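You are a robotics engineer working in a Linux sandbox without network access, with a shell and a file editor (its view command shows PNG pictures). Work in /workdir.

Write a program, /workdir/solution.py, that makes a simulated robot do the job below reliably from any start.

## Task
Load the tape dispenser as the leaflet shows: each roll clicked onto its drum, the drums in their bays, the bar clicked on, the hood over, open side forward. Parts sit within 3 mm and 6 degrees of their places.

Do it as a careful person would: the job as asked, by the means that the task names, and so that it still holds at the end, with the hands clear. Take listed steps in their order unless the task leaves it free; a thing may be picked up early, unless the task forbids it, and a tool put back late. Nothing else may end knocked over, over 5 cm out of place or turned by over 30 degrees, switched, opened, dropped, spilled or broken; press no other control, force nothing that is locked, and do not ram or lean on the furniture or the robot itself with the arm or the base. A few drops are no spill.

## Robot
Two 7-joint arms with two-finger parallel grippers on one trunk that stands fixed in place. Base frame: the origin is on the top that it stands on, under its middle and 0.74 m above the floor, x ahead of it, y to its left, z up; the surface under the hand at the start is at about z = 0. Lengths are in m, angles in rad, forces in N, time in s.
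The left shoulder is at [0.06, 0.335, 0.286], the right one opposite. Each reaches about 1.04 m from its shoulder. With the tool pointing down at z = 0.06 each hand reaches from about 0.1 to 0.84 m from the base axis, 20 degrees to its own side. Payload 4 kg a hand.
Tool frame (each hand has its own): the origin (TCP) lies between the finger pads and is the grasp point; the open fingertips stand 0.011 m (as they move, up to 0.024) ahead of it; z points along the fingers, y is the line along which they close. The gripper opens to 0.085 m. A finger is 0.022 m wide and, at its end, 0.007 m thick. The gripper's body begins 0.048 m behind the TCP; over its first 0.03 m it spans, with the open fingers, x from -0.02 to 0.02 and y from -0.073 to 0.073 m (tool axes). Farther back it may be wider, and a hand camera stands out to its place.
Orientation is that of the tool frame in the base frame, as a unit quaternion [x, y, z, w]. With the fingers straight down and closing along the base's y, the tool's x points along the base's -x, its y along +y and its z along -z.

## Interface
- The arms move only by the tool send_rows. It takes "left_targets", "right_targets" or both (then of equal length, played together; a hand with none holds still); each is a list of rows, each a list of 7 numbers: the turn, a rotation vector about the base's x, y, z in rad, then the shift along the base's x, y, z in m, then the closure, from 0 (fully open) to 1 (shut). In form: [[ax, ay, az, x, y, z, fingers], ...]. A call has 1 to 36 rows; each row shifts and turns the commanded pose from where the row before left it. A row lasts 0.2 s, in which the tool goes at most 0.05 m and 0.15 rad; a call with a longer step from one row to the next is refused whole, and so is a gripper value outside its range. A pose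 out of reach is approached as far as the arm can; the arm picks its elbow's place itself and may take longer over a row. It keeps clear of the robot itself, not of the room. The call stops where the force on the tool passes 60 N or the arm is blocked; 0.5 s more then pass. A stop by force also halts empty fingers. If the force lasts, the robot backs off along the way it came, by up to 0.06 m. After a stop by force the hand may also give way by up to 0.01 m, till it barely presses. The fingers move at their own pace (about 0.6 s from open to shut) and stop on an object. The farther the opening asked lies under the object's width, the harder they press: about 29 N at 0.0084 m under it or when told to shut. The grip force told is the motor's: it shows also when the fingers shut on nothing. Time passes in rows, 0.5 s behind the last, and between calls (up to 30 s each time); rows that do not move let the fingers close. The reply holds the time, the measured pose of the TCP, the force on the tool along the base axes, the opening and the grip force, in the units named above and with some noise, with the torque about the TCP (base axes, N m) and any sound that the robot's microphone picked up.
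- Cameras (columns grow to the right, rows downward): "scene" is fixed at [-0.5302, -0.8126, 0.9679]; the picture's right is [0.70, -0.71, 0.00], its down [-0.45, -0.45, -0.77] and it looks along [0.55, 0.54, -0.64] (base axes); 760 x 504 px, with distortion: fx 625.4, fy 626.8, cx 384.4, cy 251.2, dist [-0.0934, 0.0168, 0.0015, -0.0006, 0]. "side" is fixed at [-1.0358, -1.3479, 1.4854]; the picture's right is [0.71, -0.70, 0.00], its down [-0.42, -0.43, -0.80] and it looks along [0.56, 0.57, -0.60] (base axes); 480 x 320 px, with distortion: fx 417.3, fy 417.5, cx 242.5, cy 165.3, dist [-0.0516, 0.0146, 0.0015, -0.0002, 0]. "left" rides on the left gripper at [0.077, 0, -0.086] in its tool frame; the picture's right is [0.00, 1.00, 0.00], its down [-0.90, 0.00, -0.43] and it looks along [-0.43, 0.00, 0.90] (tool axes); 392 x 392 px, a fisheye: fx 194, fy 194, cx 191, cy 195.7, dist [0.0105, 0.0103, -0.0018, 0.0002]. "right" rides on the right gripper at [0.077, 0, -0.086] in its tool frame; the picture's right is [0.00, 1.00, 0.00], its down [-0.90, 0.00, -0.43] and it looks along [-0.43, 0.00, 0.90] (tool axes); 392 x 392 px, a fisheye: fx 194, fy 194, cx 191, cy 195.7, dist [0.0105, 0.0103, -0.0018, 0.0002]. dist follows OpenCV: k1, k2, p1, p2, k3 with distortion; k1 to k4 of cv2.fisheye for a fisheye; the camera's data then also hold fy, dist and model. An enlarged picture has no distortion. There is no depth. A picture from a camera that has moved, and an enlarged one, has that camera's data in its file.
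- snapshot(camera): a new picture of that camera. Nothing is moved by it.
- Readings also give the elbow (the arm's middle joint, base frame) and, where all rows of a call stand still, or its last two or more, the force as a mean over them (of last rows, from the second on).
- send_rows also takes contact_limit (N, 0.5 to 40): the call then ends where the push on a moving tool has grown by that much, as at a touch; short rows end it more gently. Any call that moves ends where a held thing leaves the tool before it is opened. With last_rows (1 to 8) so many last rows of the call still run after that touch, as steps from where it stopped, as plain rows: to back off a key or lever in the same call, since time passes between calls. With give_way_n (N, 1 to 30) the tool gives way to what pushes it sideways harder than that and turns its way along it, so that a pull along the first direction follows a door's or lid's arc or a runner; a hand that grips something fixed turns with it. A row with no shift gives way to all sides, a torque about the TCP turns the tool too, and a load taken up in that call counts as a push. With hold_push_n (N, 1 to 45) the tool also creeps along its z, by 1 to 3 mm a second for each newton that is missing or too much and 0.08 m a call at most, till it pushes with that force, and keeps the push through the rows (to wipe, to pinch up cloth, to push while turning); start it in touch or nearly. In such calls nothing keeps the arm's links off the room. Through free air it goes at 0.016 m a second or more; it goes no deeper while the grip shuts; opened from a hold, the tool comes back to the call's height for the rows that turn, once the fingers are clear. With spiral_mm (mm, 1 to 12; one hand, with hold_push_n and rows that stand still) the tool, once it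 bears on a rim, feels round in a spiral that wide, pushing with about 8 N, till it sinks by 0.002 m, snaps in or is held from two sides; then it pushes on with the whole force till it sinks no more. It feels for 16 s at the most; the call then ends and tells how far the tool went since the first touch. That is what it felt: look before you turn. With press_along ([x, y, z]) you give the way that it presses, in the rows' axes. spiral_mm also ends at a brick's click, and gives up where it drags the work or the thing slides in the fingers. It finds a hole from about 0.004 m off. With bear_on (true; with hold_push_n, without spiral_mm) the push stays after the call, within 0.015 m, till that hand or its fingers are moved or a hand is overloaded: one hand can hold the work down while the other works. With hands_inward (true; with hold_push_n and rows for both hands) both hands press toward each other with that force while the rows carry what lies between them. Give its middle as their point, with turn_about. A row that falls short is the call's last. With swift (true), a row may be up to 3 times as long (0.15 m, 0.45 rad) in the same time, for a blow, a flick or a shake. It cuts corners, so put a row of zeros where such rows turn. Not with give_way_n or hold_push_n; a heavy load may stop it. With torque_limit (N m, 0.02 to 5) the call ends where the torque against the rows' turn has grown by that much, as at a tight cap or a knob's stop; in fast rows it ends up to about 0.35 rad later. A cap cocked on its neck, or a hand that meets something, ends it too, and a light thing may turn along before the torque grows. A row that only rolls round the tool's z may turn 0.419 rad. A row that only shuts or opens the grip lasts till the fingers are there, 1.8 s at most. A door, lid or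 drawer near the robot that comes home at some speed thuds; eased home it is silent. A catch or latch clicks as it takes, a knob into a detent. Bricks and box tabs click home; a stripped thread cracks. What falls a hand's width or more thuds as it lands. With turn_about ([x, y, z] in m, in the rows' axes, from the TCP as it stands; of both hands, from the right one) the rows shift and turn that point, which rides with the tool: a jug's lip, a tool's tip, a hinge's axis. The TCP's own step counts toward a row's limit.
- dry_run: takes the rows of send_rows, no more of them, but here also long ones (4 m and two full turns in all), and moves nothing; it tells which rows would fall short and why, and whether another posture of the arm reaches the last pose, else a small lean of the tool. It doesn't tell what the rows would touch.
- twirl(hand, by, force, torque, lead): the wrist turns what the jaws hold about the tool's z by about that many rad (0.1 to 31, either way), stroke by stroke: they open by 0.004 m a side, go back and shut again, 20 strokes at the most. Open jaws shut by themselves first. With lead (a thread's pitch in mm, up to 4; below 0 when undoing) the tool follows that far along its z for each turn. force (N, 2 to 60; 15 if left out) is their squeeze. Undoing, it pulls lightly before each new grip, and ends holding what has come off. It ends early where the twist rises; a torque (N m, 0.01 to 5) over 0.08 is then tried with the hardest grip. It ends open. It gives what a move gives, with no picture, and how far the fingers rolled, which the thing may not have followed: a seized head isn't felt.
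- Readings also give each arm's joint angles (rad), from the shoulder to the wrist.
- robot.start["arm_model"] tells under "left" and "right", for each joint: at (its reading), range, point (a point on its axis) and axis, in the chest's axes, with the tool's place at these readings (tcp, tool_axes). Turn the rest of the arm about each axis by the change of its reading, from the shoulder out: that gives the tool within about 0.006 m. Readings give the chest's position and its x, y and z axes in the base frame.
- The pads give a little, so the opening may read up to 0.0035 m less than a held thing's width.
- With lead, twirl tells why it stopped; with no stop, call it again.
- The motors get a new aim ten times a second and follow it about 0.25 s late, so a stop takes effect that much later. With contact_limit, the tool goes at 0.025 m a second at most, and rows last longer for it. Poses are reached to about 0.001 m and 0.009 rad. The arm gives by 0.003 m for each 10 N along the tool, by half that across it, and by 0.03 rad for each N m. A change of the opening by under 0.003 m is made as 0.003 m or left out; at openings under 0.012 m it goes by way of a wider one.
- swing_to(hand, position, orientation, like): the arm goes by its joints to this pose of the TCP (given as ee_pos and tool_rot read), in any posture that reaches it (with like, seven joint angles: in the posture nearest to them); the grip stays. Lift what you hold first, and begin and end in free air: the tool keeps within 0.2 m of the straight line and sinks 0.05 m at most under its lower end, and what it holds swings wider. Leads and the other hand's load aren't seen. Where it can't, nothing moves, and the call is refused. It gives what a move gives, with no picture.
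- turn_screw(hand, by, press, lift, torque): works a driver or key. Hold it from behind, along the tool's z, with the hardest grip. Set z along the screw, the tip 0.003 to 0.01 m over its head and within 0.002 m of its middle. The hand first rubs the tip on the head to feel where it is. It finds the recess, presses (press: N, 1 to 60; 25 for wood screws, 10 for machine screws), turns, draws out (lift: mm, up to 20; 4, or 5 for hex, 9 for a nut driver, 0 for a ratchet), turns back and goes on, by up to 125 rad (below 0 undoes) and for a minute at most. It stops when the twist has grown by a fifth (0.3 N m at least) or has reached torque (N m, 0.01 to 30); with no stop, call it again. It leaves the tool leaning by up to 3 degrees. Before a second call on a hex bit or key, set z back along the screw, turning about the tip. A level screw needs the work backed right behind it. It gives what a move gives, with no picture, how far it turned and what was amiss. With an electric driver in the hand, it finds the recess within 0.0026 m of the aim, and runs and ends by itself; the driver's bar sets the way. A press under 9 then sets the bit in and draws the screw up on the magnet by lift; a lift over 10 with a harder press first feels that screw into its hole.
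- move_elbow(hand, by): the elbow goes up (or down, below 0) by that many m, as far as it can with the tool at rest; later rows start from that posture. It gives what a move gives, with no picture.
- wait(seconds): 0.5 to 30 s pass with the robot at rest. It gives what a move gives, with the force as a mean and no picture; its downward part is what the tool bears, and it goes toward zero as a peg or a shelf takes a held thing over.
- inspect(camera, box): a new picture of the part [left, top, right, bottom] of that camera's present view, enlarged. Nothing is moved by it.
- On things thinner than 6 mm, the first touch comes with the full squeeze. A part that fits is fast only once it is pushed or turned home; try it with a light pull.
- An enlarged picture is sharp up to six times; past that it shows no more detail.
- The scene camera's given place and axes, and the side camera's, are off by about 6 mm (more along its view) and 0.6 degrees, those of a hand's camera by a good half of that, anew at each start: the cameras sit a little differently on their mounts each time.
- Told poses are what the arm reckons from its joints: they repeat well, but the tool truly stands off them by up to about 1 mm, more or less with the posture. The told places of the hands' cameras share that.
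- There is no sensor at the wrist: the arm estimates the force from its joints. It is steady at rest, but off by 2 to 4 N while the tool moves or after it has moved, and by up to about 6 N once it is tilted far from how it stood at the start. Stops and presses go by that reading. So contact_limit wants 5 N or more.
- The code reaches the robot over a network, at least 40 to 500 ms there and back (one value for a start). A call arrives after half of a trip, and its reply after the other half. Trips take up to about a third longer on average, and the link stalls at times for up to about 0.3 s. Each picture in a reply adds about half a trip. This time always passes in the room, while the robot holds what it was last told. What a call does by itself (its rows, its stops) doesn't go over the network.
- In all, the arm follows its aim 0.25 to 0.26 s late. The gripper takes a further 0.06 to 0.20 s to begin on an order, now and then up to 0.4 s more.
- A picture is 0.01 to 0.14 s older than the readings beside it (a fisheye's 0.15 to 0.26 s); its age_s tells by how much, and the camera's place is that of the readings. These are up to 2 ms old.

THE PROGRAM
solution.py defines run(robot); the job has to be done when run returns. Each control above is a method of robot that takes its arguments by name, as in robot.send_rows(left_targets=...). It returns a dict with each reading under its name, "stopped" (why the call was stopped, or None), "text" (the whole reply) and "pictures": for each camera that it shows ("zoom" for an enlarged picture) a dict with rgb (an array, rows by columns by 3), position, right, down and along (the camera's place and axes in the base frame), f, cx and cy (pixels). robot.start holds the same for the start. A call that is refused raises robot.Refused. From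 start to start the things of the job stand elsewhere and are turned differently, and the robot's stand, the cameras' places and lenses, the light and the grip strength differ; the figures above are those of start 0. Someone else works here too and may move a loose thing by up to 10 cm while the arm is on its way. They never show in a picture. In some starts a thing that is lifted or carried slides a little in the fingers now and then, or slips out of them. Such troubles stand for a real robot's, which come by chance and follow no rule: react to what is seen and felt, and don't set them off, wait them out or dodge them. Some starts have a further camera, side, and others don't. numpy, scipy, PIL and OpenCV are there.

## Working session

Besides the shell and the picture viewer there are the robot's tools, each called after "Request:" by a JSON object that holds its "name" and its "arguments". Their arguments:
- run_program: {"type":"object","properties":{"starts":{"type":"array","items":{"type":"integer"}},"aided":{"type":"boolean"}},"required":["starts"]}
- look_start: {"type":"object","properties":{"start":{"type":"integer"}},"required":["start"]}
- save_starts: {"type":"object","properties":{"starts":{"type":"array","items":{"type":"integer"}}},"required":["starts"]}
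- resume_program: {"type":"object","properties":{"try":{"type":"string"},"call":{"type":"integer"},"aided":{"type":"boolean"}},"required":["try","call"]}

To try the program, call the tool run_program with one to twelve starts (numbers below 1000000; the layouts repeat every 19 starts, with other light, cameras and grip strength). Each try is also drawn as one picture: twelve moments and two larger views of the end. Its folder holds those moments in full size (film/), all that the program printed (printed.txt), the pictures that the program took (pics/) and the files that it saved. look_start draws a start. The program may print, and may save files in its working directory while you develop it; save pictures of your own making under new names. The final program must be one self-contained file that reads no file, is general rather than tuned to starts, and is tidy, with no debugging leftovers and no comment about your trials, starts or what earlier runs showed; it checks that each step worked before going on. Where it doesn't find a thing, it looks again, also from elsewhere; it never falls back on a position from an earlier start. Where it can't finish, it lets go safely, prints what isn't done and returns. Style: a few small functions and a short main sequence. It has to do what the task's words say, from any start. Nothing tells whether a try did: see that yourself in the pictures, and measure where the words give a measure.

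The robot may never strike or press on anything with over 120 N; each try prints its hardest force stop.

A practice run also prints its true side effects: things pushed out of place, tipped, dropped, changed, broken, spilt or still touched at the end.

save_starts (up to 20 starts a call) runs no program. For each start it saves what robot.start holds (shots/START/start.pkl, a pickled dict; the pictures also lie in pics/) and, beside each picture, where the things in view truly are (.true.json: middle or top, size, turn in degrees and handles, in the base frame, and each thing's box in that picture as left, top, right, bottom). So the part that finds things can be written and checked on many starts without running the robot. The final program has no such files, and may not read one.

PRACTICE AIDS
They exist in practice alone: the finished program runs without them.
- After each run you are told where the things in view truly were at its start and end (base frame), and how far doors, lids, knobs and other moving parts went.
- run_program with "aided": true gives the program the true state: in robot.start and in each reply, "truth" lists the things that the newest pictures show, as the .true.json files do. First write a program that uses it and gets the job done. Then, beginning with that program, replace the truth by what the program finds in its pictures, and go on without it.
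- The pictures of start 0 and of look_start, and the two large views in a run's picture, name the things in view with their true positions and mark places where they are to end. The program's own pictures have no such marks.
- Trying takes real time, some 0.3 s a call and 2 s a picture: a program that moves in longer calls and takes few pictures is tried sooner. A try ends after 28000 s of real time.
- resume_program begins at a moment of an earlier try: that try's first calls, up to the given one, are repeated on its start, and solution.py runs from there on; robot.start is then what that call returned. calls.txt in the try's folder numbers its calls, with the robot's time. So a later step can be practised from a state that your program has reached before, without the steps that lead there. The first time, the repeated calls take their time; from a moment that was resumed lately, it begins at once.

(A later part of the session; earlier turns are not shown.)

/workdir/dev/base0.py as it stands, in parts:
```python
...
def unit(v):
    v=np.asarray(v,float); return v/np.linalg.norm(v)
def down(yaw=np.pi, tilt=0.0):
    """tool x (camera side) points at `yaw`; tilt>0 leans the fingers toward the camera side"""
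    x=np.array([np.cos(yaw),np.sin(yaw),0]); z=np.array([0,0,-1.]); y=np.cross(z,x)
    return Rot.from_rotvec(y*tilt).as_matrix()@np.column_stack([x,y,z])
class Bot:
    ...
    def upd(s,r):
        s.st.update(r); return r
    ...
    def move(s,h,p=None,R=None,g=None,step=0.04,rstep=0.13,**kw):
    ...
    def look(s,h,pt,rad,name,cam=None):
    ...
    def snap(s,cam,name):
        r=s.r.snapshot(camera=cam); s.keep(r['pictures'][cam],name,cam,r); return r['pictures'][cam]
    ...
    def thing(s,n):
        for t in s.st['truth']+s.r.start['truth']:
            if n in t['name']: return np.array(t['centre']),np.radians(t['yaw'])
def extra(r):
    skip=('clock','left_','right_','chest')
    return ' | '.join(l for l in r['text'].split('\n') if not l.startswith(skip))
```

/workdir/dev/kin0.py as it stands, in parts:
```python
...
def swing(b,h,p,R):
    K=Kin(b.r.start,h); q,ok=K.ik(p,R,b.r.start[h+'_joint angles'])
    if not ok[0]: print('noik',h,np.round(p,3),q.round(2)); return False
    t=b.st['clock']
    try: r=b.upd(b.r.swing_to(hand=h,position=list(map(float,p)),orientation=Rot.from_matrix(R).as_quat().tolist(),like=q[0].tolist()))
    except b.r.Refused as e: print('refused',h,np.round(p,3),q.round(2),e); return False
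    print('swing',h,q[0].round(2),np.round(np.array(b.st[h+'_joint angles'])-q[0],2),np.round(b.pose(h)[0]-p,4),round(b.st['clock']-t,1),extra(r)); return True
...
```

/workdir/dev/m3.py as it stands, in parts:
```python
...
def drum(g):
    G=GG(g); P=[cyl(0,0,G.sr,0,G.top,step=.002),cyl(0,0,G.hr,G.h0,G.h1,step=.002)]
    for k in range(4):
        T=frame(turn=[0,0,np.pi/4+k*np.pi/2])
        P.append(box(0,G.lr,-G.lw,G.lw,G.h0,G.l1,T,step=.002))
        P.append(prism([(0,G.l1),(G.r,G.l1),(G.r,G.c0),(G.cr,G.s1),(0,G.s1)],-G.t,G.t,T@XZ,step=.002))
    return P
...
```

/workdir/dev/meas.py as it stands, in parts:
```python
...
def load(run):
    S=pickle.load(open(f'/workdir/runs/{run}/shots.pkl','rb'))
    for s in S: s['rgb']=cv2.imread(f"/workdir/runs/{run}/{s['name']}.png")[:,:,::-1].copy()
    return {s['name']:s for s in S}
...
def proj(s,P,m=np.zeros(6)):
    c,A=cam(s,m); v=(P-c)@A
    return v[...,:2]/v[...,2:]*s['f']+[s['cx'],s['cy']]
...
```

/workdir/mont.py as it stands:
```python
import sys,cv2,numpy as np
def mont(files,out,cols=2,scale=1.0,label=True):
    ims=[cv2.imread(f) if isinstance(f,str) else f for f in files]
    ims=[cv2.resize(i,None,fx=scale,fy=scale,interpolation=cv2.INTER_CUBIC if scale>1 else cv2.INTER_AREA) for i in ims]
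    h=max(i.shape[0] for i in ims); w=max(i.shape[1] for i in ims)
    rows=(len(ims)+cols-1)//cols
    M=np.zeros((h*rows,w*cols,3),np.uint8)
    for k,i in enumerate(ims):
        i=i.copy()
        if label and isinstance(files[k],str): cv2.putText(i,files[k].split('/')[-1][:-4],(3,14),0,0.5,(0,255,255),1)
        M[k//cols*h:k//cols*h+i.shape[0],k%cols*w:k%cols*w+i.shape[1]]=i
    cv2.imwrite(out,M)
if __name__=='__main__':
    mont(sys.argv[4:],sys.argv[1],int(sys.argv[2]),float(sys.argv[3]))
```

View /workdir/view/a.png

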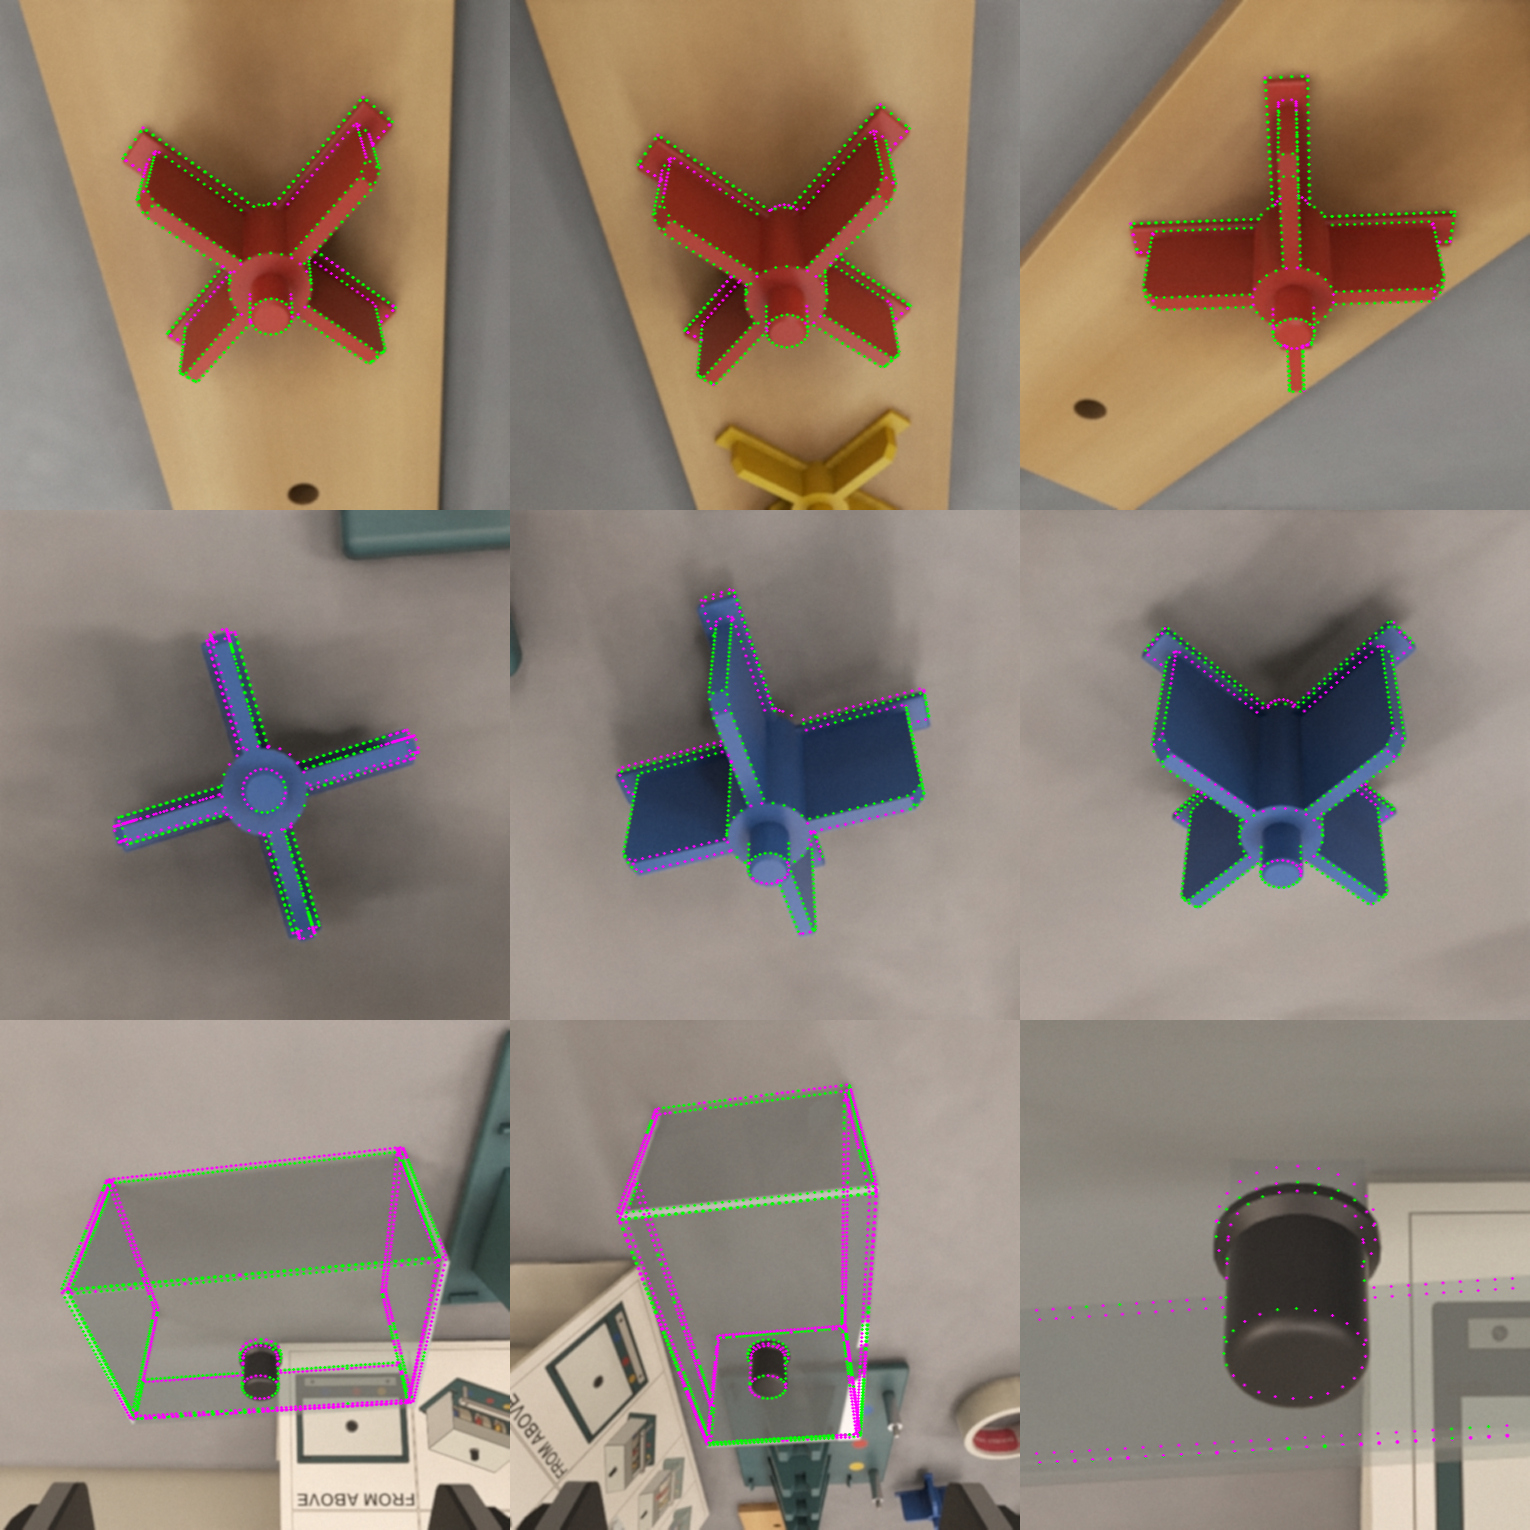

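```bash
cd /workdir; cat > dev/e3.py <<'E'
def rep(b,h,tag,r=None):
    s=b.st; print(tag,'t',s['clock'],np.round(s[h+'_ee_pos'],4),'F',s[h+'_ft_force'],'w',s[h+'_gripper_width'],s[h+'_finger_force'],r and r['stopped'],extra(r) if r else '')
def gr(b,h,w):
    b.grip[h]=float(np.clip(1-w/0.085,0,1)); r=b.upd(b.r.send_rows(**{h+'_targets':[[0,0,0,0,0,0,b.grip[h]]]})); rep(b,h,f'grip{w}',r)
def tr(b,*names):
    r=b.r.snapshot(camera='scene')
    for t in r['truth']:
        if any(n in t['name'] for n in names): print('   ',t['name'],t['centre'],t['yaw'],t['tilt'],t['foot_top_z'])
def run(robot):
    b=Bot(robot); h='left'
    roll,_=b.thing('narrow'); drum,dy=b.thing('yellow'); d,yaw=b.thing('dispenser'); Rd=Rot.from_euler('z',yaw).as_matrix()
    R=down(0.0); off=R[:,1]*0.04175
    swing(b,h,roll+off+[0,0,0.2],R)
    for w in(0.06,0.045,0.03): gr(b,h,w)
    b.move(h,[*(roll+off)[:2],0.06],R); b.look(h,roll,0.065,'a0')
    r=b.move(h,[*(roll+off)[:2],0.0265],R,contact_limit=6); rep(b,h,'down',r); gr(b,h,0); b.look(h,roll,0.065,'a1')
    b.move(h,[*(roll+off)[:2],0.1],R); rep(b,h,'up'); tr(b,'narrow'); b.look(h,roll+[0,0,0.0735],0.065,'a2')
    R=down(dy+np.pi/2); off=R[:,1]*0.04175
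    b.move(h,[*(drum+off)[:2],0.1],R); b.move(h,[*(drum+off)[:2],0.06],R); tr(b,'narrow','yellow'); b.look(h,drum,0.065,'a3')
    r=b.move(h,[*(drum+off)[:2],0.0265+0.017],R,contact_limit=5,step=0.002); rep(b,h,'set',r); tr(b,'narrow','yellow'); b.look(h,drum,0.065,'a4'); b.look(h,drum,0.07,'s4','scene')
    gr(b,h,0.03); tr(b,'narrow','yellow')
    b.move(h,[*(drum+off)[:2],0.08],R); gr(b,h,0.0765); b.move(h,[*drum[:2],0.065],R); b.look(h,drum,0.065,'a5')
    r=b.move(h,[*drum[:2],0.04],R,contact_limit=5,step=0.002); rep(b,h,'touch',r); tr(b,'narrow','yellow')
    for f in(10,18,28):
        r=b.upd(robot.send_rows(left_targets=[[0,0,0,0,0,0,b.grip[h]]]*5,hold_push_n=f)); rep(b,h,f'push{f}',r); tr(b,'narrow','yellow')
    b.move(h,[*drum[:2],0.08],R); b.look(h,drum,0.065,'a6'); b.look(h,drum,0.07,'s6','scene'); gr(b,h,0.03)
    b.move(h,[*(drum+off)[:2],0.07],R); b.move(h,[*(drum+off)[:2],0.0265+0.015],R); gr(b,h,0)
    b.move(h,[*(drum+off)[:2],0.25],R); tr(b,'narrow','yellow'); b.look(h,drum+[0,0,0.21],0.065,'a7')
    # handover: axis along y, roll centre C
    C=np.array([0.33,-0.03,0.27]); RL=np.column_stack([[-1,0,0],[0,0,-1],[0,-1,0]]).astype(float); print(np.linalg.det(RL))
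    pL=C+RL[:,1]*0.04175-RL[:,2]*(0.0265+0.015-0.023)
    swing(b,'right',[0.35,-0.3,0.42],down(0.0))
    swing(b,h,pL,RL); tr(b,'narrow','yellow'); b.look(h,C,0.065,'a8')
    gr(b,'right',0.035); RR=down(0.0)
    swing(b,'right',C+[0,0,0.13],RR); b.look('right',C,0.065,'a9')
    r=b.move('right',C+[0,0,0.033+0.0235],RR,contact_limit=6); rep(b,'right','down',r); b.look('right',C,0.065,'a10');  b.look(h,C,0.16,'s10','scene')
    gr(b,'right',0); rep(b,h,'left'); gr(b,h,0.03); tr(b,'narrow','yellow')
    r=b.move(h,pL+[0,0.08,0]); swing(b,h,[0.35,0.3,0.35],down(0.0)); h='right'
    b.look(h,C,0.065,'a11')
    bay=np.r_[d[:2],0]+Rd@[-0.060,0.016,0.070]; R=down(yaw+np.pi/2)
    swing(b,h,bay+[0,0,0.0565+0.08],R); b.move(h,bay+[0,0,0.0565+0.03],R); b.look(h,bay,0.07,'a12')
    r=b.move(h,bay+[0,0,0.0565-0.002],R,contact_limit=5,step=0.002); rep(b,h,'set',r); b.look(h,bay,0.07,'a13'); b.look(h,bay,0.14,'s13','scene')
    gr(b,h,0.03); b.move(h,bay+[0,0,0.15],R); b.look(h,bay,0.07,'a14'); tr(b,'narrow','yellow','disp'); print(bay)
E
cat dev/base0.py dev/kin0.py dev/e3.py > solution.py
```

```text
(no output)
```

Request:
{"name": "run_program", "arguments": {"starts": [5], "aided": true}}

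```text
start 5: the program ran to its end; ended at 105 s after 70 calls; force stops 0; side effects: none; picture: runs/005_start5/film.png
truly, at the start (base frame, m): bench tape dispenser middle [0.261, -0.228, 0.042], turned 11.0 degrees; yellow drum middle [0.409, 0.193, 0.023], turned -100.0 degrees; red drum middle [0.252, 0.114, 0.025], turned -168.0 degrees; blue drum middle [0.374, -0.008, 0.035], turned -100.0 degrees; clear dust hood middle [0.385, -0.472, 0.068], turned -59.0 degrees; narrow tape roll middle [0.128, 0.124, 0.006], turned 105.0 degrees; medium tape roll middle [0.144, -0.009, 0.012], turned -156.0 degrees; wide tape roll middle [0.084, -0.471, 0.018], turned 128.0 degrees; tape rest bar middle [0.219, -0.681, 0.006], turned 127.0 degrees; loading board middle [0.391, 0.092, 0.007], turned -100.0 degrees; leaflet middle [0.605, -0.277, 0.133], turned -88.0 degrees
truly, at the end (base frame, m): bench tape dispenser middle [0.261, -0.228, 0.042], turned 11.0 degrees; yellow drum middle [0.31, 0.101, 0.019], turned 91.0 degrees; red drum middle [0.247, 0.118, 0.025], turned -150.0 degrees; blue drum middle [0.374, -0.013, 0.035], turned -101.0 degrees; clear dust hood middle [0.385, -0.472, 0.068], turned -59.0 degrees; narrow tape roll middle [0.341, -0.115, 0.015], turned -41.0 degrees; medium tape roll middle [0.144, -0.009, 0.012], turned -156.0 degrees; wide tape roll middle [0.084, -0.471, 0.018], turned 128.0 degrees; tape rest bar middle [0.219, -0.681, 0.006], turned 127.0 degrees; sealed tape carton middle [0.61, 0.33, 0.055], turned -84.0 degrees; loading board middle [0.392, 0.087, 0.007], turned -100.0 degrees; leaflet middle [0.605, -0.277, 0.133], turned -88.0 degrees
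0.232] 94.0 0 [0.226, 0.239]
1.0
swing right [ 0.1  -0.05 -0.    1.55  0.    1.65 -0.1 ] [ 0.11  0.    0.1  -0.    0.    0.   -0.01] [ 0.0005  0.     -0.0001] 8.9 
swing left [ 0.11  0.94 -0.    2.42 -1.68  1.59 -1.36] [ 0.   -0.01  0.    0.    0.   -0.   -0.01] [-0.0001  0.0002 -0.0002] 9.6 
    yellow drum [0.33, -0.03, 0.262] 4.0 90 [0.227, 0.298]
    narrow tape roll [0.33, -0.03, 0.268] -1.0 90 [0.213, 0.323]
grip0.035 t 72.8 [ 0.3505 -0.3     0.4198] F [0.1, -0.4, 0.1] w 0.0353 0.1 None right joints allow a turn about the tool's z of: [2.967, -3.142]
swing right [ 0.83  0.21 -0.    1.32  0.    1.61 -0.84] [-0.03  0.   -0.03 -0.    0.01  0.   -0.01] [ 0.0004 -0.0001  0.    ] 3.1 
down t 79.8 [ 0.3294 -0.0304  0.3264] F [-0.3, 0.2, 1.2] w 0.0353 0.0 None right joints allow a turn about the tool's z of: [2.269, -4.887]
grip0 t 81.6 [ 0.3294 -0.0304  0.3268] F [-0.4, 0.3, 1.1] w 0.0 26.6 None right joints allow a turn about the tool's z of: [2.269, -4.887]
left t 81.6 [ 0.3298 -0.0114  0.2282] F [-0.4, -0.1, 2.4] w 0.0076 32.9 None 
grip0.03 t 82.9 [ 0.33   -0.0108  0.2277] F [-0.5, 1.0, -0.5] w 0.031 0.1 None left joints allow a turn about the tool's z of: [4.363, -1.745]
    yellow drum [0.329, -0.031, 0.26] 55.0 81 [0.22, 0.3]
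    narrow tape roll [0.329, -0.03, 0.26] -48.0 82 [0.209, 0.312]
swing left [ 0.1  -0.05 -0.    1.77 -0.    1.42 -0.1 ] [-0.04  0.   -0.04 -0.   -0.    0.    0.  ] [0.0003 0.     0.0001] 4.9 
swing right [ 0.64 -0.19 -0.    2.38 -0.    0.95  1.12] [ 0.   -0.    0.01  0.   -0.   -0.    0.  ] [ 0.0001 -0.0005  0.0001] 6.8 
off right [0.0016 0.0008 0.0049] 0.01 right hand out of reach, approached as far as the arm can: row 16 (row 16: joint 4 at its end (1 is at the shoulder); short by 0.004 m and 0.0 rad) | right joints allow a turn about the tool's z of: [4.014, -3.316]
set t 101.5 [ 0.2006 -0.2229  0.1294] F [-0.6, 1.3, -0.7] w 0.0 26.1 None right hand out of reach, approached as far as the arm can: row 16 (row 16: joint 4 at its end (1 is at the shoulder); short by 0.004 m and 0.0 rad) | right joints allow a turn about the tool's z of: [4.014, -3.316]
grip0.03 t 103.4 [ 0.2003 -0.223   0.1294] F [-0.9, 1.3, -0.5] w 0.0299 0.1 None right joints allow a turn about the tool's z of: [4.014, -3.316]
    bench tape dispenser [0.261, -0.228, 0.042] 11.0 0 [0.0, 0.084]
    yellow drum [0.31, 0.101, 0.019] 91.0 18 [-0.009, 0.048]
    narrow tape roll [0.341, -0.115, 0.015] -41.0 11 [-0.002, 0.031]
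[ 0.19904943 -0.2237425   0.07      ]
```

```bash
cd /workdir; R=runs/005_start5; head -42 $R/printed.txt | sed 's/left joints allow.*//' | cut -c1-220; python3 mont.py view/a.png 4 0.95 $R/a{0,1,2,3,4,5,6,7,8,9,10}.png; python3 mont.py view/b.png 2 0.9 $R/s{4,6,10}.png
```

```text
swing left [ 1.3   0.02 -0.    2.21 -0.    0.92 -1.3 ] [-0.08  0.   -0.08 -0.    0.    0.    0.  ] [-0.0003 -0.0004 -0.    ] 11.4 
grip0.06 t 12.7 [0.1278 0.0818 0.206 ] F [1.9, -0.8, -0.1] w 0.0605 0.0 None 
grip0.045 t 13.9 [0.1278 0.0818 0.206 ] F [1.8, -1.0, -0.2] w 0.0454 0.1 None 
grip0.03 t 15.0 [0.1278 0.0818 0.206 ] F [1.8, -1.1, -0.2] w 0.0302 0.0 None 
down t 18.8 [0.1277 0.0816 0.0262] F [1.2, 0.3, 1.4] w 0.0302 0.0 None 
grip0 t 20.1 [0.1279 0.0818 0.0262] F [1.1, 0.5, 1.3] w 0.0076 33.0 None 
up t 21.5 [0.1282 0.0813 0.1002] F [0.5, 0.2, -0.2] w 0.0076 32.9 None 
    narrow tape roll [0.128, 0.122, 0.081] 105.0 1 [0.074, 0.087]
    yellow drum [0.409, 0.193, 0.023] -100.0 0 [0.004, 0.042]
    narrow tape roll [0.409, 0.192, 0.04] 95.0 0 [0.033, 0.046]
STOP left stopped in row 9 (left hand): the force on the tool changed by as much as was asked; the commanded pose now lies on the row's line, as far along as the tool got
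off left [ 0.0007 -0.0002  0.0052] 0.016 
set t 28.4 [0.4025 0.1517 0.0487] F [0.5, 0.2, 0.1] w 0.0079 32.7 stopped in row 9 (left hand): the force on the tool changed by as much as was asked; the commanded pose now lies on the row's line, as far along as the to
    yellow drum [0.409, 0.193, 0.023] -100.0 0 [0.004, 0.042]
    narrow tape roll [0.411, 0.192, 0.033] 95.0 6 [0.021, 0.044]
grip0.03 t 30.6 [0.4019 0.1527 0.048 ] F [0.9, 0.1, -1.1] w 0.0299 0.0 None 
    yellow drum [0.409, 0.193, 0.023] -100.0 0 [0.004, 0.042]
    narrow tape roll [0.409, 0.194, 0.024] 96.0 0 [0.018, 0.03]
grip0.0765 t 33.2 [0.4023 0.1511 0.0804] F [0.7, -0.4, -0.4] w 0.0763 0.0 None 
STOP left stopped in row 13 (left hand): the force on the tool changed by as much as was asked; the commanded pose now lies on the row's line, as far along as the tool got
off left [0.0011 0.     0.0044] 0.003 
touch t 37.8 [0.4101 0.193  0.0444] F [1.5, -0.3, 1.8] w 0.0763 0.3 stopped in row 13 (left hand): the force on the tool changed by as much as was asked; the commanded pose now lies on the row's line, as far along as the
    yellow drum [0.409, 0.193, 0.023] -100.0 0 [0.004, 0.042]
    narrow tape roll [0.409, 0.193, 0.024] 96.0 0 [0.018, 0.03]
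push10 t 39.8 [0.4103 0.1929 0.0439] F [1.1, -0.6, 10.0] w 0.077 2.3 None 
    yellow drum [0.409, 0.193, 0.023] -100.0 0 [0.004, 0.042]
    narrow tape roll [0.409, 0.193, 0.024] 96.0 0 [0.018, 0.03]
push18 t 41.8 [0.4105 0.1927 0.0431] F [-0.7, -0.1, 17.9] w 0.0788 7.3 None 
    yellow drum [0.409, 0.193, 0.023] -100.0 0 [0.004, 0.042]
    narrow tape roll [0.41, 0.193, 0.024] 96.0 0 [0.018, 0.03]
push28 t 43.7 [0.4101 0.1918 0.0411] F [-3.1, 0.3, 28.7] w 0.0806 13.6 None 
    yellow drum [0.409, 0.193, 0.023] -100.0 0 [0.004, 0.042]
    narrow tape roll [0.409, 0.193, 0.023] 96.0 0 [0.017, 0.029]
STOP left stopped in row 1 (left hand): the held thing left the tool; the commanded pose is now the measured one
off left [-0.0003  0.0008 -0.0118] 0.006 
grip0.03 t 46.8 [0.4086 0.1937 0.068 ] F [0.5, -0.8, -0.8] w 0.0302 0.2 None 
grip0 t 50.0 [0.4023 0.1524 0.0414] F [0.6, -0.2, -0.2] w 0.0076 32.7 None 
    yellow drum [0.409, 0.186, 0.232] -102.0 0 [0.213, 0.252]
    narrow tape roll [0.41, 0.192, 0.232] 94.0 0 [0.226, 0.239]
1.0
swing right [ 0.1  -0.05 -0.    1.55  0.    1.65 -0.1 ] [ 0.11  0.    0.1  -0.    0.    0.   -0.01] [ 0.0005  0.     -0.0001] 8.9 
swing left [ 0.11  0.94 -0.    2.42 -1.68  1.59 -1.36] [ 0.   -0.01  0.    0.    0.   -0.   -0.01] [-0.0001  0.0002 -0.0002] 9.6 
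```

View /workdir/view/a.png

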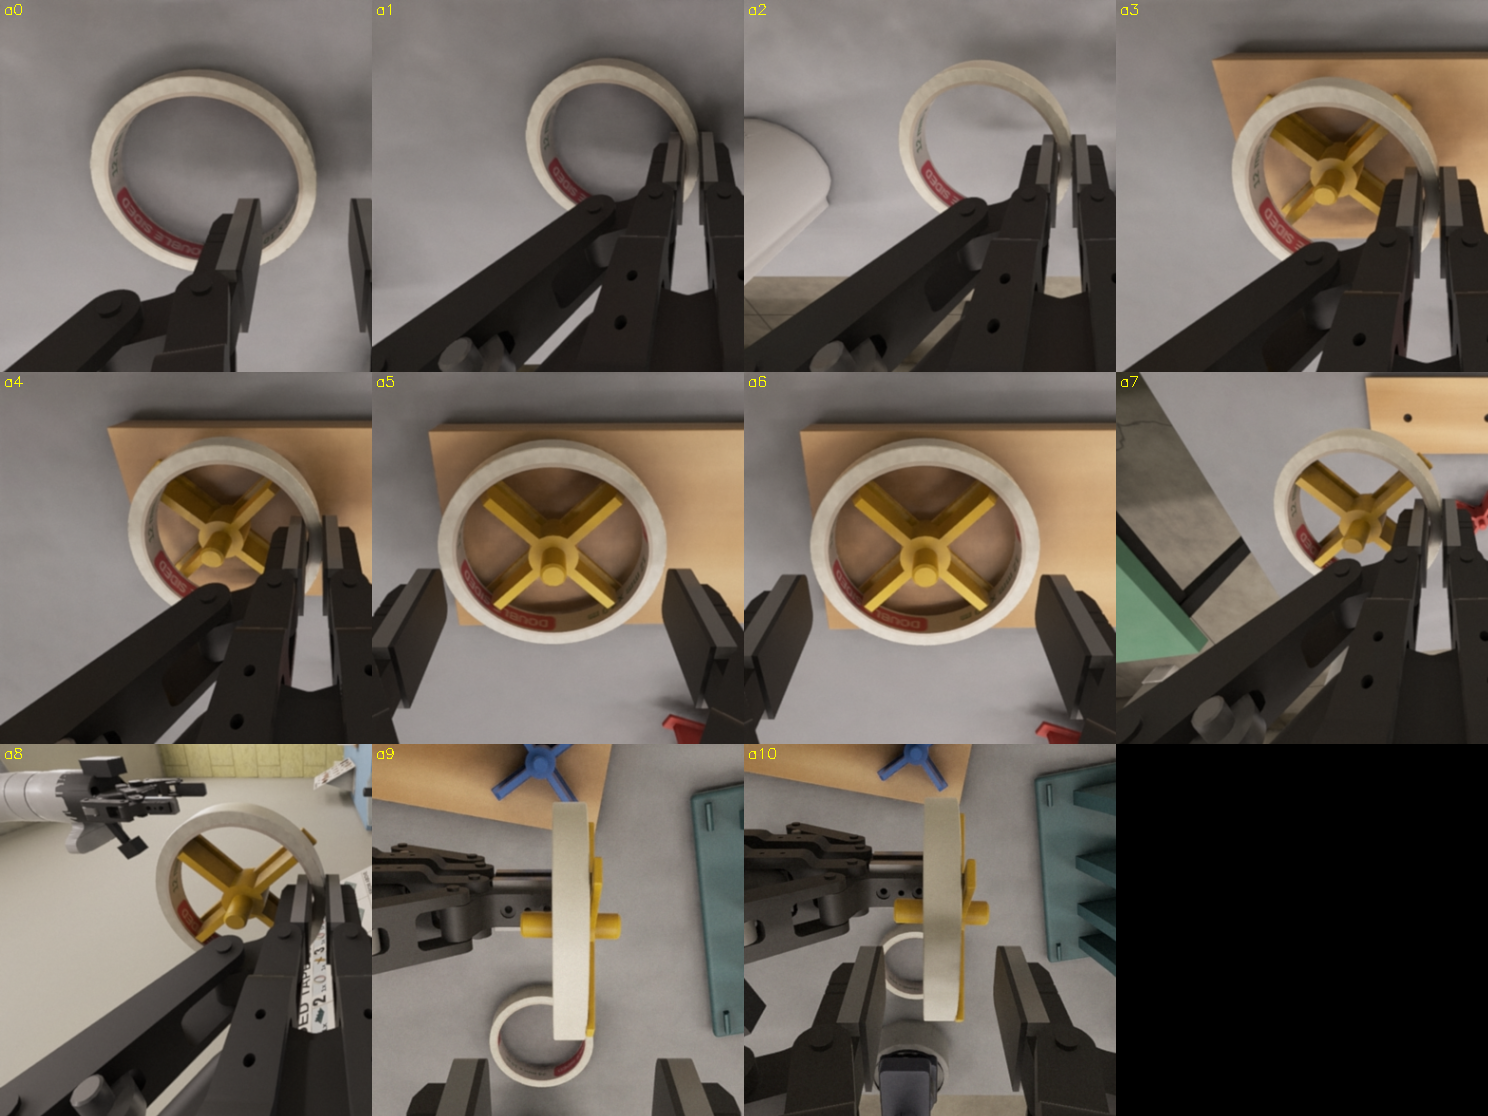

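View /workdir/view/b.png

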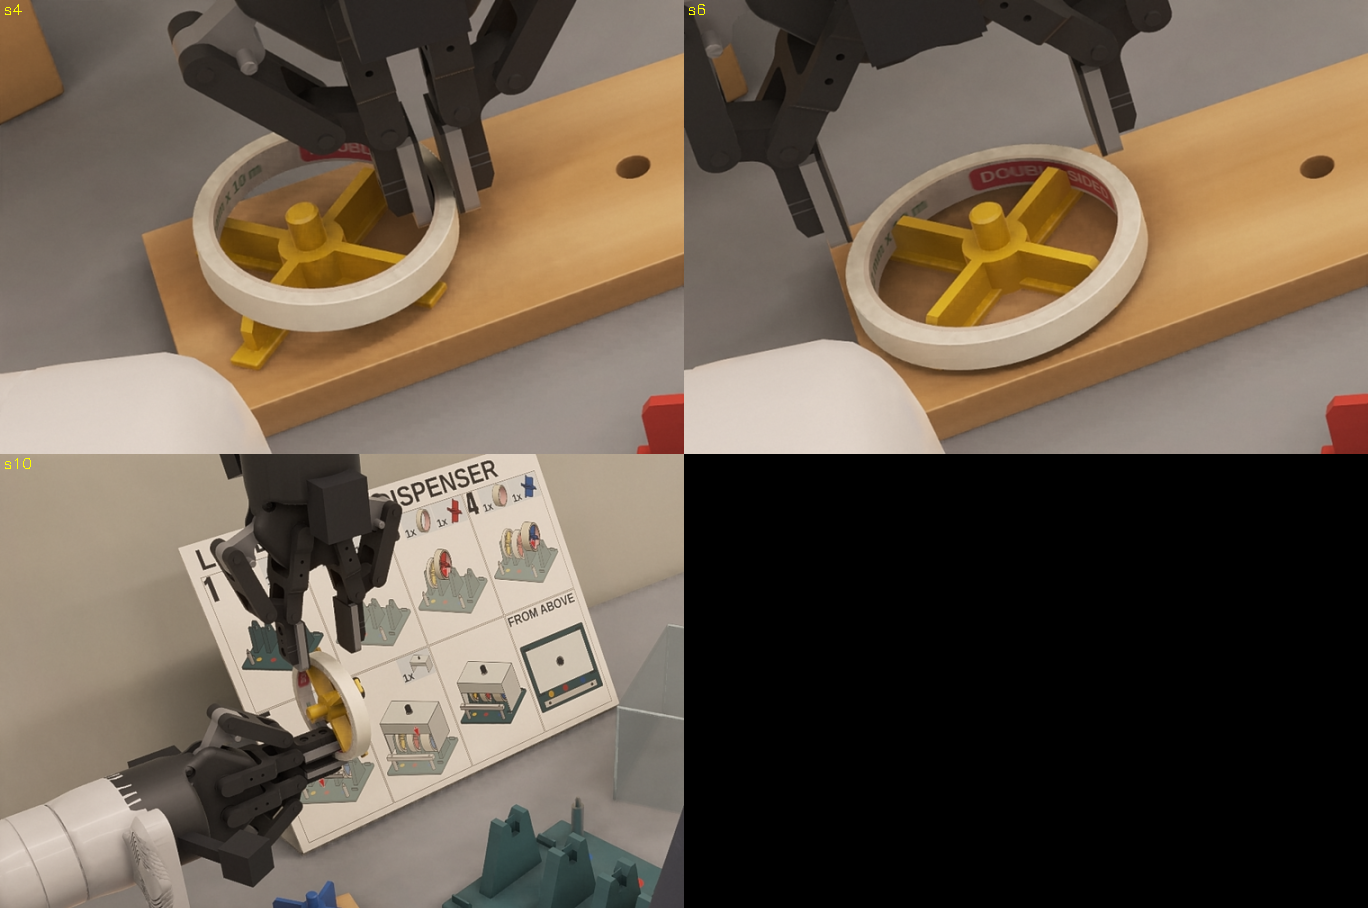

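```bash
cd /workdir; R=runs/005_start5; grep -E "^(set|push|touch|grip0 )" $R/printed.txt | sed 's/.*joints allow//' | cut -c1-300; cd dev; cat > m4.py <<'E'
from geofit import *
S=load('005_start5'); ims=[]
a=np.linspace(0,2*np.pi,60)
for n in('a10','s10'):
    s=S[n]; im=cv2.resize(s['rgb'][:,:,::-1],None,fx=2,fy=2,interpolation=cv2.INTER_CUBIC)
    P=np.vstack([np.c_[.33+.0455*np.cos(a),-.03+y+0*a,.268+.0455*np.sin(a)] for y in(-.006,.006)])
    p,R=S['a10']['tool']; print(p,s['position'])
    Q=np.array([[x,y,z] for x in(-.011,.011) for y in(-.0175,.0175) for z in(0.0235,)])@R.T+p
    for u in proj(s,P): cv2.circle(im,tuple((u*2).astype(int)),2,(0,255,0),-1)
    for u in proj(s,Q): cv2.circle(im,tuple((u*2).astype(int)),3,(0,0,255),-1)
    ims.append(im[:784,:784] if n[0]=='a' else im[100:884,350:1134])
cv2.imwrite('../view/a.png',np.hstack(ims))
E
python3 m4.py
```

```text
 a turn about the tool's z of: [5.76, -3.142]
 a turn about the tool's z of: [4.538, -3.84] | stopped in row 9 (left hand): the force on the tool changed by as much as was asked; the commanded pose now lies on the row's line, as far along as the tool got
 a turn about the tool's z of: [4.363, -4.014] | stopped in row 13 (left hand): the force on the tool changed by as much as was asked; the commanded pose now lies on the row's line, as far along as the tool got
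 a turn about the tool's z of: [4.363, -4.014]
 a turn about the tool's z of: [4.363, -4.014]
 a turn about the tool's z of: [4.363, -4.014] | heard: snap
 a turn about the tool's z of: [4.538, -3.84] | heard: pop
 a turn about the tool's z of: [2.269, -4.887]
 a turn about the tool's z of: [4.014, -3.316]
[ 0.3294 -0.0304  0.3264] [ 0.4066 -0.0302  0.4131]
[ 0.3294 -0.0304  0.3264] [-0.3726  0.343   0.7195]
```

View /workdir/view/a.png

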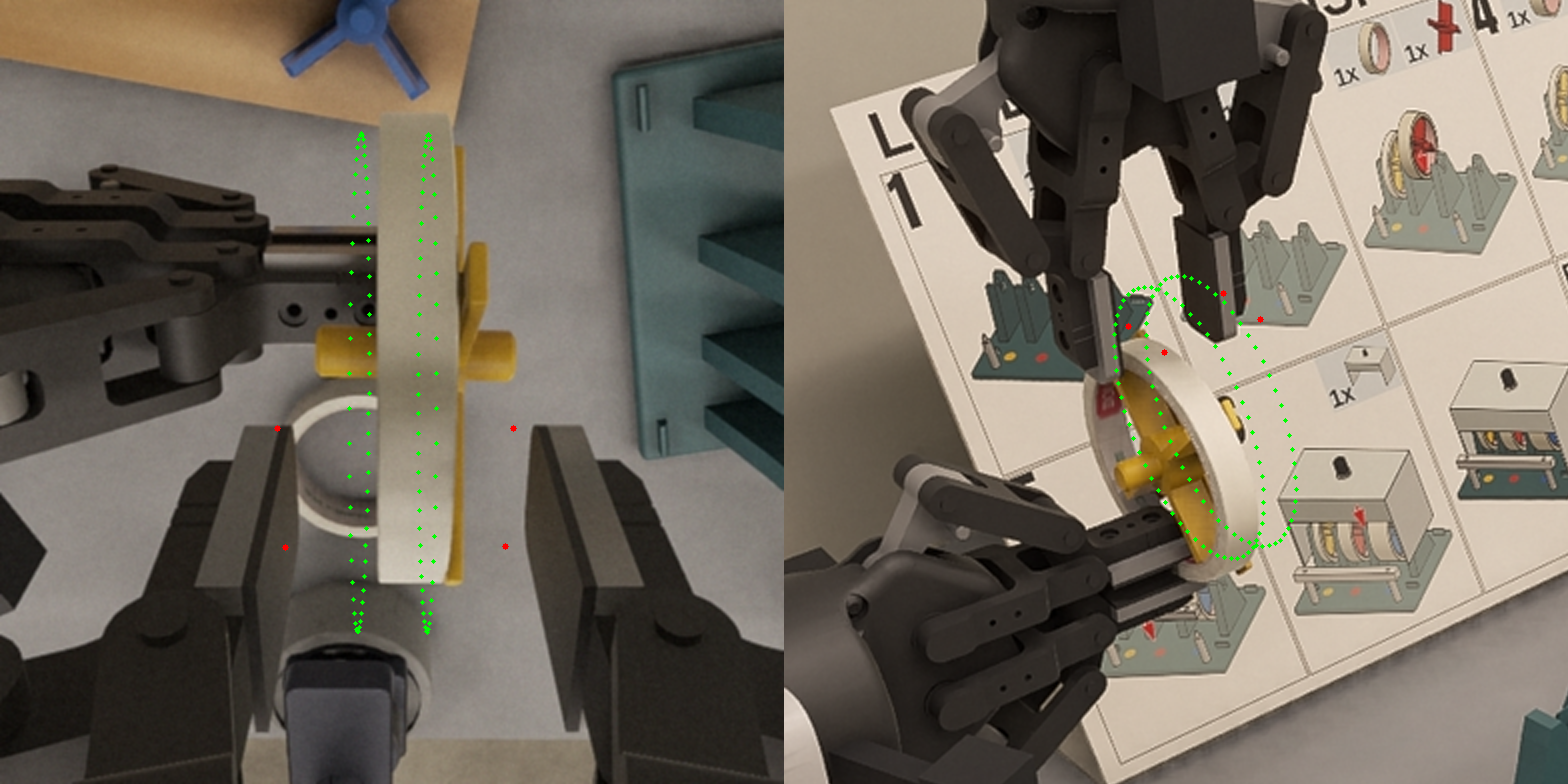

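```bash
cd /workdir; cat > dev/e4.py <<'E'
def rep(b,h,tag,r=None):
    s=b.st; print(tag,'t',s['clock'],np.round(s[h+'_ee_pos'],4),'F',s[h+'_ft_force'],'w',s[h+'_gripper_width'],s[h+'_finger_force'],r and (r['stopped'] or '')[:60],r and r.get('heard'))
def gr(b,h,w):
    b.grip[h]=float(np.clip(1-w/0.085,0,1)); r=b.upd(b.r.send_rows(**{h+'_targets':[[0,0,0,0,0,0,b.grip[h]]]})); rep(b,h,f'grip{w}',r)
def tr(b,*names):
    r=b.r.snapshot(camera='scene')
    for t in r['truth']:
        if any(n in t['name'] for n in names): print('   ',t['name'],t['centre'],t['yaw'],t['tilt'],t['foot_top_z'])
def run(robot):
    b=Bot(robot); h='left'
    roll,_=b.thing('narrow'); drum,dy=b.thing('yellow'); d,yaw=b.thing('dispenser'); Rd=Rot.from_euler('z',yaw).as_matrix()
    R=down(0.0); off=R[:,1]*0.0413
    swing(b,h,roll+off+[0,0,0.2],R); gr(b,h,0.025)
    r=b.move(h,[*(roll+off)[:2],0.0265],R); rep(b,h,'down',r); b.look(h,roll,0.065,'g25')
    for w in(0.0,0.004,0.006,0.0075,0.009,0.007):
        gr(b,h,w); b.look(h,roll,0.065,f'g{w*1000:.1f}'); gr(b,h,0.02)
    gr(b,h,0.007)
    b.move(h,[*(roll+off)[:2],0.1],R); rep(b,h,'up'); tr(b,'narrow'); b.look(h,roll+[0,0,0.0735],0.065,'a2')
    R=down(dy+np.pi/2); off=R[:,1]*0.0413
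    b.move(h,[*(drum+off)[:2],0.1],R); b.move(h,[*(drum+off)[:2],0.06],R); tr(b,'narrow','yellow'); b.look(h,drum,0.065,'a3')
    r=b.move(h,[*(drum+off)[:2],0.0265+0.019],R,contact_limit=5,step=0.002); rep(b,h,'set',r); tr(b,'narrow','yellow'); b.look(h,drum,0.065,'a4')
    gr(b,h,0.025); tr(b,'narrow','yellow')
    b.move(h,[*(drum+off)[:2],0.08],R); gr(b,h,0.073); b.move(h,[*drum[:2],0.055],R)
    r=b.move(h,[*drum[:2],0.04],R,contact_limit=5,step=0.002); rep(b,h,'touch',r)
    for f in(19,21,23,25,28):
        r=b.upd(robot.send_rows(left_targets=[[0,0,0,0,0,0,b.grip[h]]]*5,hold_push_n=f)); rep(b,h,f'push{f}',r)
        if r.get('heard'): break
    b.move(h,[*drum[:2],0.08],R);b.move(h,[*drum[:2],0.08],R); gr(b,h,0.03)
    b.move(h,[*drum[:2],0.029+0.001+0.0247],R); gr(b,h,0)
    b.move(h,[*drum[:2],0.25],R); tr(b,'narrow','yellow'); b.look(h,drum+[0,0,0.195],0.065,'a7')
    C=np.array([0.33,-0.03,0.27]); RL=np.column_stack([[-1,0,0],[0,0,-1],[0,-1,0]]).astype(float)
    pL=C-RL[:,2]*(0.0547-0.023)
    swing(b,'right',[0.35,-0.3,0.42],down(0.0))
    swing(b,h,pL,RL); tr(b,'narrow','yellow'); b.look(h,C,0.065,'a8')
    gr(b,'right',0.035); RR=down(0.0)
    swing(b,'right',C+[0,0,0.13],RR); b.look('right',C,0.065,'a9')
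    r=b.move('right',C+[0,0,0.033+0.0235],RR,contact_limit=6); rep(b,'right','down',r); b.look('right',C,0.065,'a10');  b.look(h,C,0.16,'s10','scene')
    gr(b,'right',0); rep(b,h,'left'); gr(b,h,0.03); tr(b,'narrow','yellow')
    r=b.move(h,pL+[0,0.08,0]); swing(b,h,[0.35,0.3,0.35],down(0.0)); h='right'
    b.look(h,C,0.065,'a11'); tr(b,'narrow','yellow')
    bay=np.r_[d[:2],0]+Rd@[-0.060,0.016,0.070]; R=down(yaw+np.pi/2,-0.25); g=-R[:,2]*0.0565
    swing(b,h,bay+g+[0,0,0.08],R); b.move(h,bay+g+[0,0,0.03],R); b.look(h,bay,0.07,'a12'); tr(b,'narrow','yellow')
    r=b.move(h,bay+g+[0,0,-0.002],R,contact_limit=5,step=0.002); rep(b,h,'set',r); b.look(h,bay,0.07,'a13')
    gr(b,h,0.03); b.move(h,bay+g+[0,0,0.1],R); b.look(h,bay,0.07,'a14'); tr(b,'narrow','yellow','disp'); print(bay)
    # gripper outline
    h='left'; p=np.array([0.3,0.1,0.3]); v=unit(p-robot.start['pictures']['scene']['position']); s=unit(np.cross(v,[0,0,1]))
    z=np.cross(v,s); z*=-np.sign(z[2])
    for k,x in enumerate((-v,s,v)):
        R=np.column_stack([x,np.cross(z,x),z]); swing(b,h,p,R)
        for w in((0.085,0.04,0.0) if k!=1 else (0.0,)):
            gr(b,h,w); b.look(h,p-0.08*z,0.125,f'o{k}_{w*1000:.0f}','scene')
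            if k==0: b.snap(h,f'f{w*1000:.0f}')
E
cat dev/base0.py dev/kin0.py dev/e4.py > solution.py
```

```text
(no output)
```

Request:
{"name": "run_program", "arguments": {"starts": [5], "aided": true}}

```text
start 5: the program ran to its end; ended at 129 s after 95 calls; force stops 0; side effects: none; picture: runs/006_start5/film.png
truly, at the start (base frame, m): bench tape dispenser middle [0.261, -0.228, 0.042], turned 11.0 degrees; yellow drum middle [0.409, 0.193, 0.023], turned -100.0 degrees; red drum middle [0.252, 0.114, 0.025], turned -168.0 degrees; blue drum middle [0.374, -0.008, 0.035], turned -100.0 degrees; clear dust hood middle [0.385, -0.472, 0.068], turned -59.0 degrees; narrow tape roll middle [0.128, 0.124, 0.006], turned 105.0 degrees; medium tape roll middle [0.144, -0.009, 0.012], turned -156.0 degrees; wide tape roll middle [0.084, -0.471, 0.018], turned 128.0 degrees; tape rest bar middle [0.219, -0.681, 0.006], turned 127.0 degrees; loading board middle [0.391, 0.092, 0.007], turned -100.0 degrees; leaflet middle [0.605, -0.277, 0.133], turned -88.0 degrees
truly, at the end (base frame, m): bench tape dispenser middle [0.261, -0.228, 0.042], turned 11.0 degrees; yellow drum middle [0.408, 0.193, 0.023], turned -100.0 degrees; red drum middle [0.252, 0.114, 0.025], turned -168.0 degrees; blue drum middle [0.374, -0.008, 0.035], turned -99.0 degrees; clear dust hood middle [0.385, -0.472, 0.068], turned -59.0 degrees; narrow tape roll middle [0.408, 0.193, 0.023], turned 94.0 degrees; medium tape roll middle [0.144, -0.009, 0.012], turned -156.0 degrees; wide tape roll middle [0.084, -0.471, 0.018], turned 128.0 degrees; tape rest bar middle [0.219, -0.681, 0.006], turned 127.0 degrees; loading board middle [0.391, 0.093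, 0.007], turned -99.0 degrees; leaflet middle [0.605, -0.277, 0.133], turned -88.0 degrees
 0.219] 94.0 0 [0.212, 0.225]
grip0.035 t 68.1 [ 0.35   -0.3002  0.4202] F [-0.8, -0.2, -0.5] w 0.0353 0.1  None
swing right [ 0.83  0.21 -0.    1.32  0.    1.61 -0.84] [-0.05  0.01 -0.07 -0.    0.02  0.   -0.01] [-0.0004  0.0001 -0.0003] 3.1 
down t 75.0 [ 0.3304 -0.0298  0.3271] F [-2.1, 0.8, 2.2] w 0.0353 0.2  None
grip0 t 76.9 [ 0.3304 -0.0298  0.327 ] F [-2.2, 0.6, 2.3] w 0.0 24.5  None
left t 76.9 [0.4097 0.1933 0.2499] F [0.1, 0.4, -0.4] w 0.0101 32.9 None None
grip0.03 t 78.0 [0.4097 0.1933 0.2499] F [0.3, 0.1, -0.1] w 0.0295 0.0  thud
    yellow drum [0.408, 0.193, 0.023] -100.0 0 [0.004, 0.042]
    narrow tape roll [0.408, 0.193, 0.023] 94.0 0 [0.017, 0.029]
swing left [ 0.1  -0.05 -0.    1.77 -0.    1.42 -0.1 ] [ 0.1 -0.   0.1  0.   0.   0.  -0. ] [-0.0001  0.0008  0.0002] 2.3 
    yellow drum [0.408, 0.193, 0.023] -100.0 0 [0.004, 0.042]
    narrow tape roll [0.408, 0.193, 0.023] 94.0 0 [0.017, 0.029]
swing right [ 1.01 -0.03 -0.    2.29  0.19  1.07  0.64] [-0.14  0.01 -0.15 -0.01  0.    0.   -0.  ] [-0.0001  0.0003 -0.0002] 5.8 
    yellow drum [0.408, 0.193, 0.023] -100.0 0 [0.004, 0.042]
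    narrow tape roll [0.408, 0.193, 0.023] 94.0 0 [0.017, 0.029]
set t 93.7 [ 0.1968 -0.2104  0.123 ] F [0.4, 1.7, -0.4] w 0.0 24.4  None
grip0.03 t 95.3 [ 0.1968 -0.2103  0.1231] F [0.2, 1.3, -0.4] w 0.0299 0.0  None
    bench tape dispenser [0.261, -0.228, 0.042] 11.0 0 [0.0, 0.084]
    yellow drum [0.408, 0.193, 0.023] -100.0 0 [0.004, 0.042]
    narrow tape roll [0.408, 0.193, 0.023] 94.0 0 [0.017, 0.029]
[ 0.19904943 -0.2237425   0.07      ]
swing left [ 0.63  0.45 -0.    1.44 -0.14  1.76  2.87] [-0.05 -0.   -0.07  0.    0.02 -0.01 -0.03] [-0.0002  0.0004 -0.0002] 9.9 
grip0.085 t 108.0 [0.2998 0.1004 0.2998] F [1.1, 0.6, -1.0] w 0.085 0.0  None
grip0.04 t 109.9 [0.2998 0.1004 0.2998] F [1.2, 0.5, -1.0] w 0.0403 0.0  None
grip0.0 t 111.8 [0.2998 0.1004 0.2997] F [1.1, 0.6, -0.9] w 0.0 24.0  None
swing left [ 0.63  0.45  0.    1.44 -0.14  1.76  1.3 ] [-0.02 -0.   -0.03  0.    0.01 -0.   -0.01] [ 0.0003  0.0001 -0.0005] 5.9 
grip0.0 t 118.6 [0.3003 0.1002 0.2996] F [0.8, 0.2, -0.6] w 0.0 24.1  None
swing left [ 0.63  0.45  0.    1.44 -0.14  1.76 -0.27] [-0.   -0.   -0.01  0.    0.   -0.    0.  ] [ 0.0003  0.0005 -0.0003] 5.7 
grip0.085 t 125.8 [0.3003 0.1005 0.2997] F [-0.4, 0.1, -0.8] w 0.0853 0.3  None
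grip0.04 t 127.4 [0.3002 0.1001 0.2997] F [-0.3, 0.2, -0.8] w 0.04 0.0  None
grip0.0 t 128.9 [0.3002 0.1001 0.2996] F [-0.4, 0.1, -0.7] w 0.0 25.9  None
```

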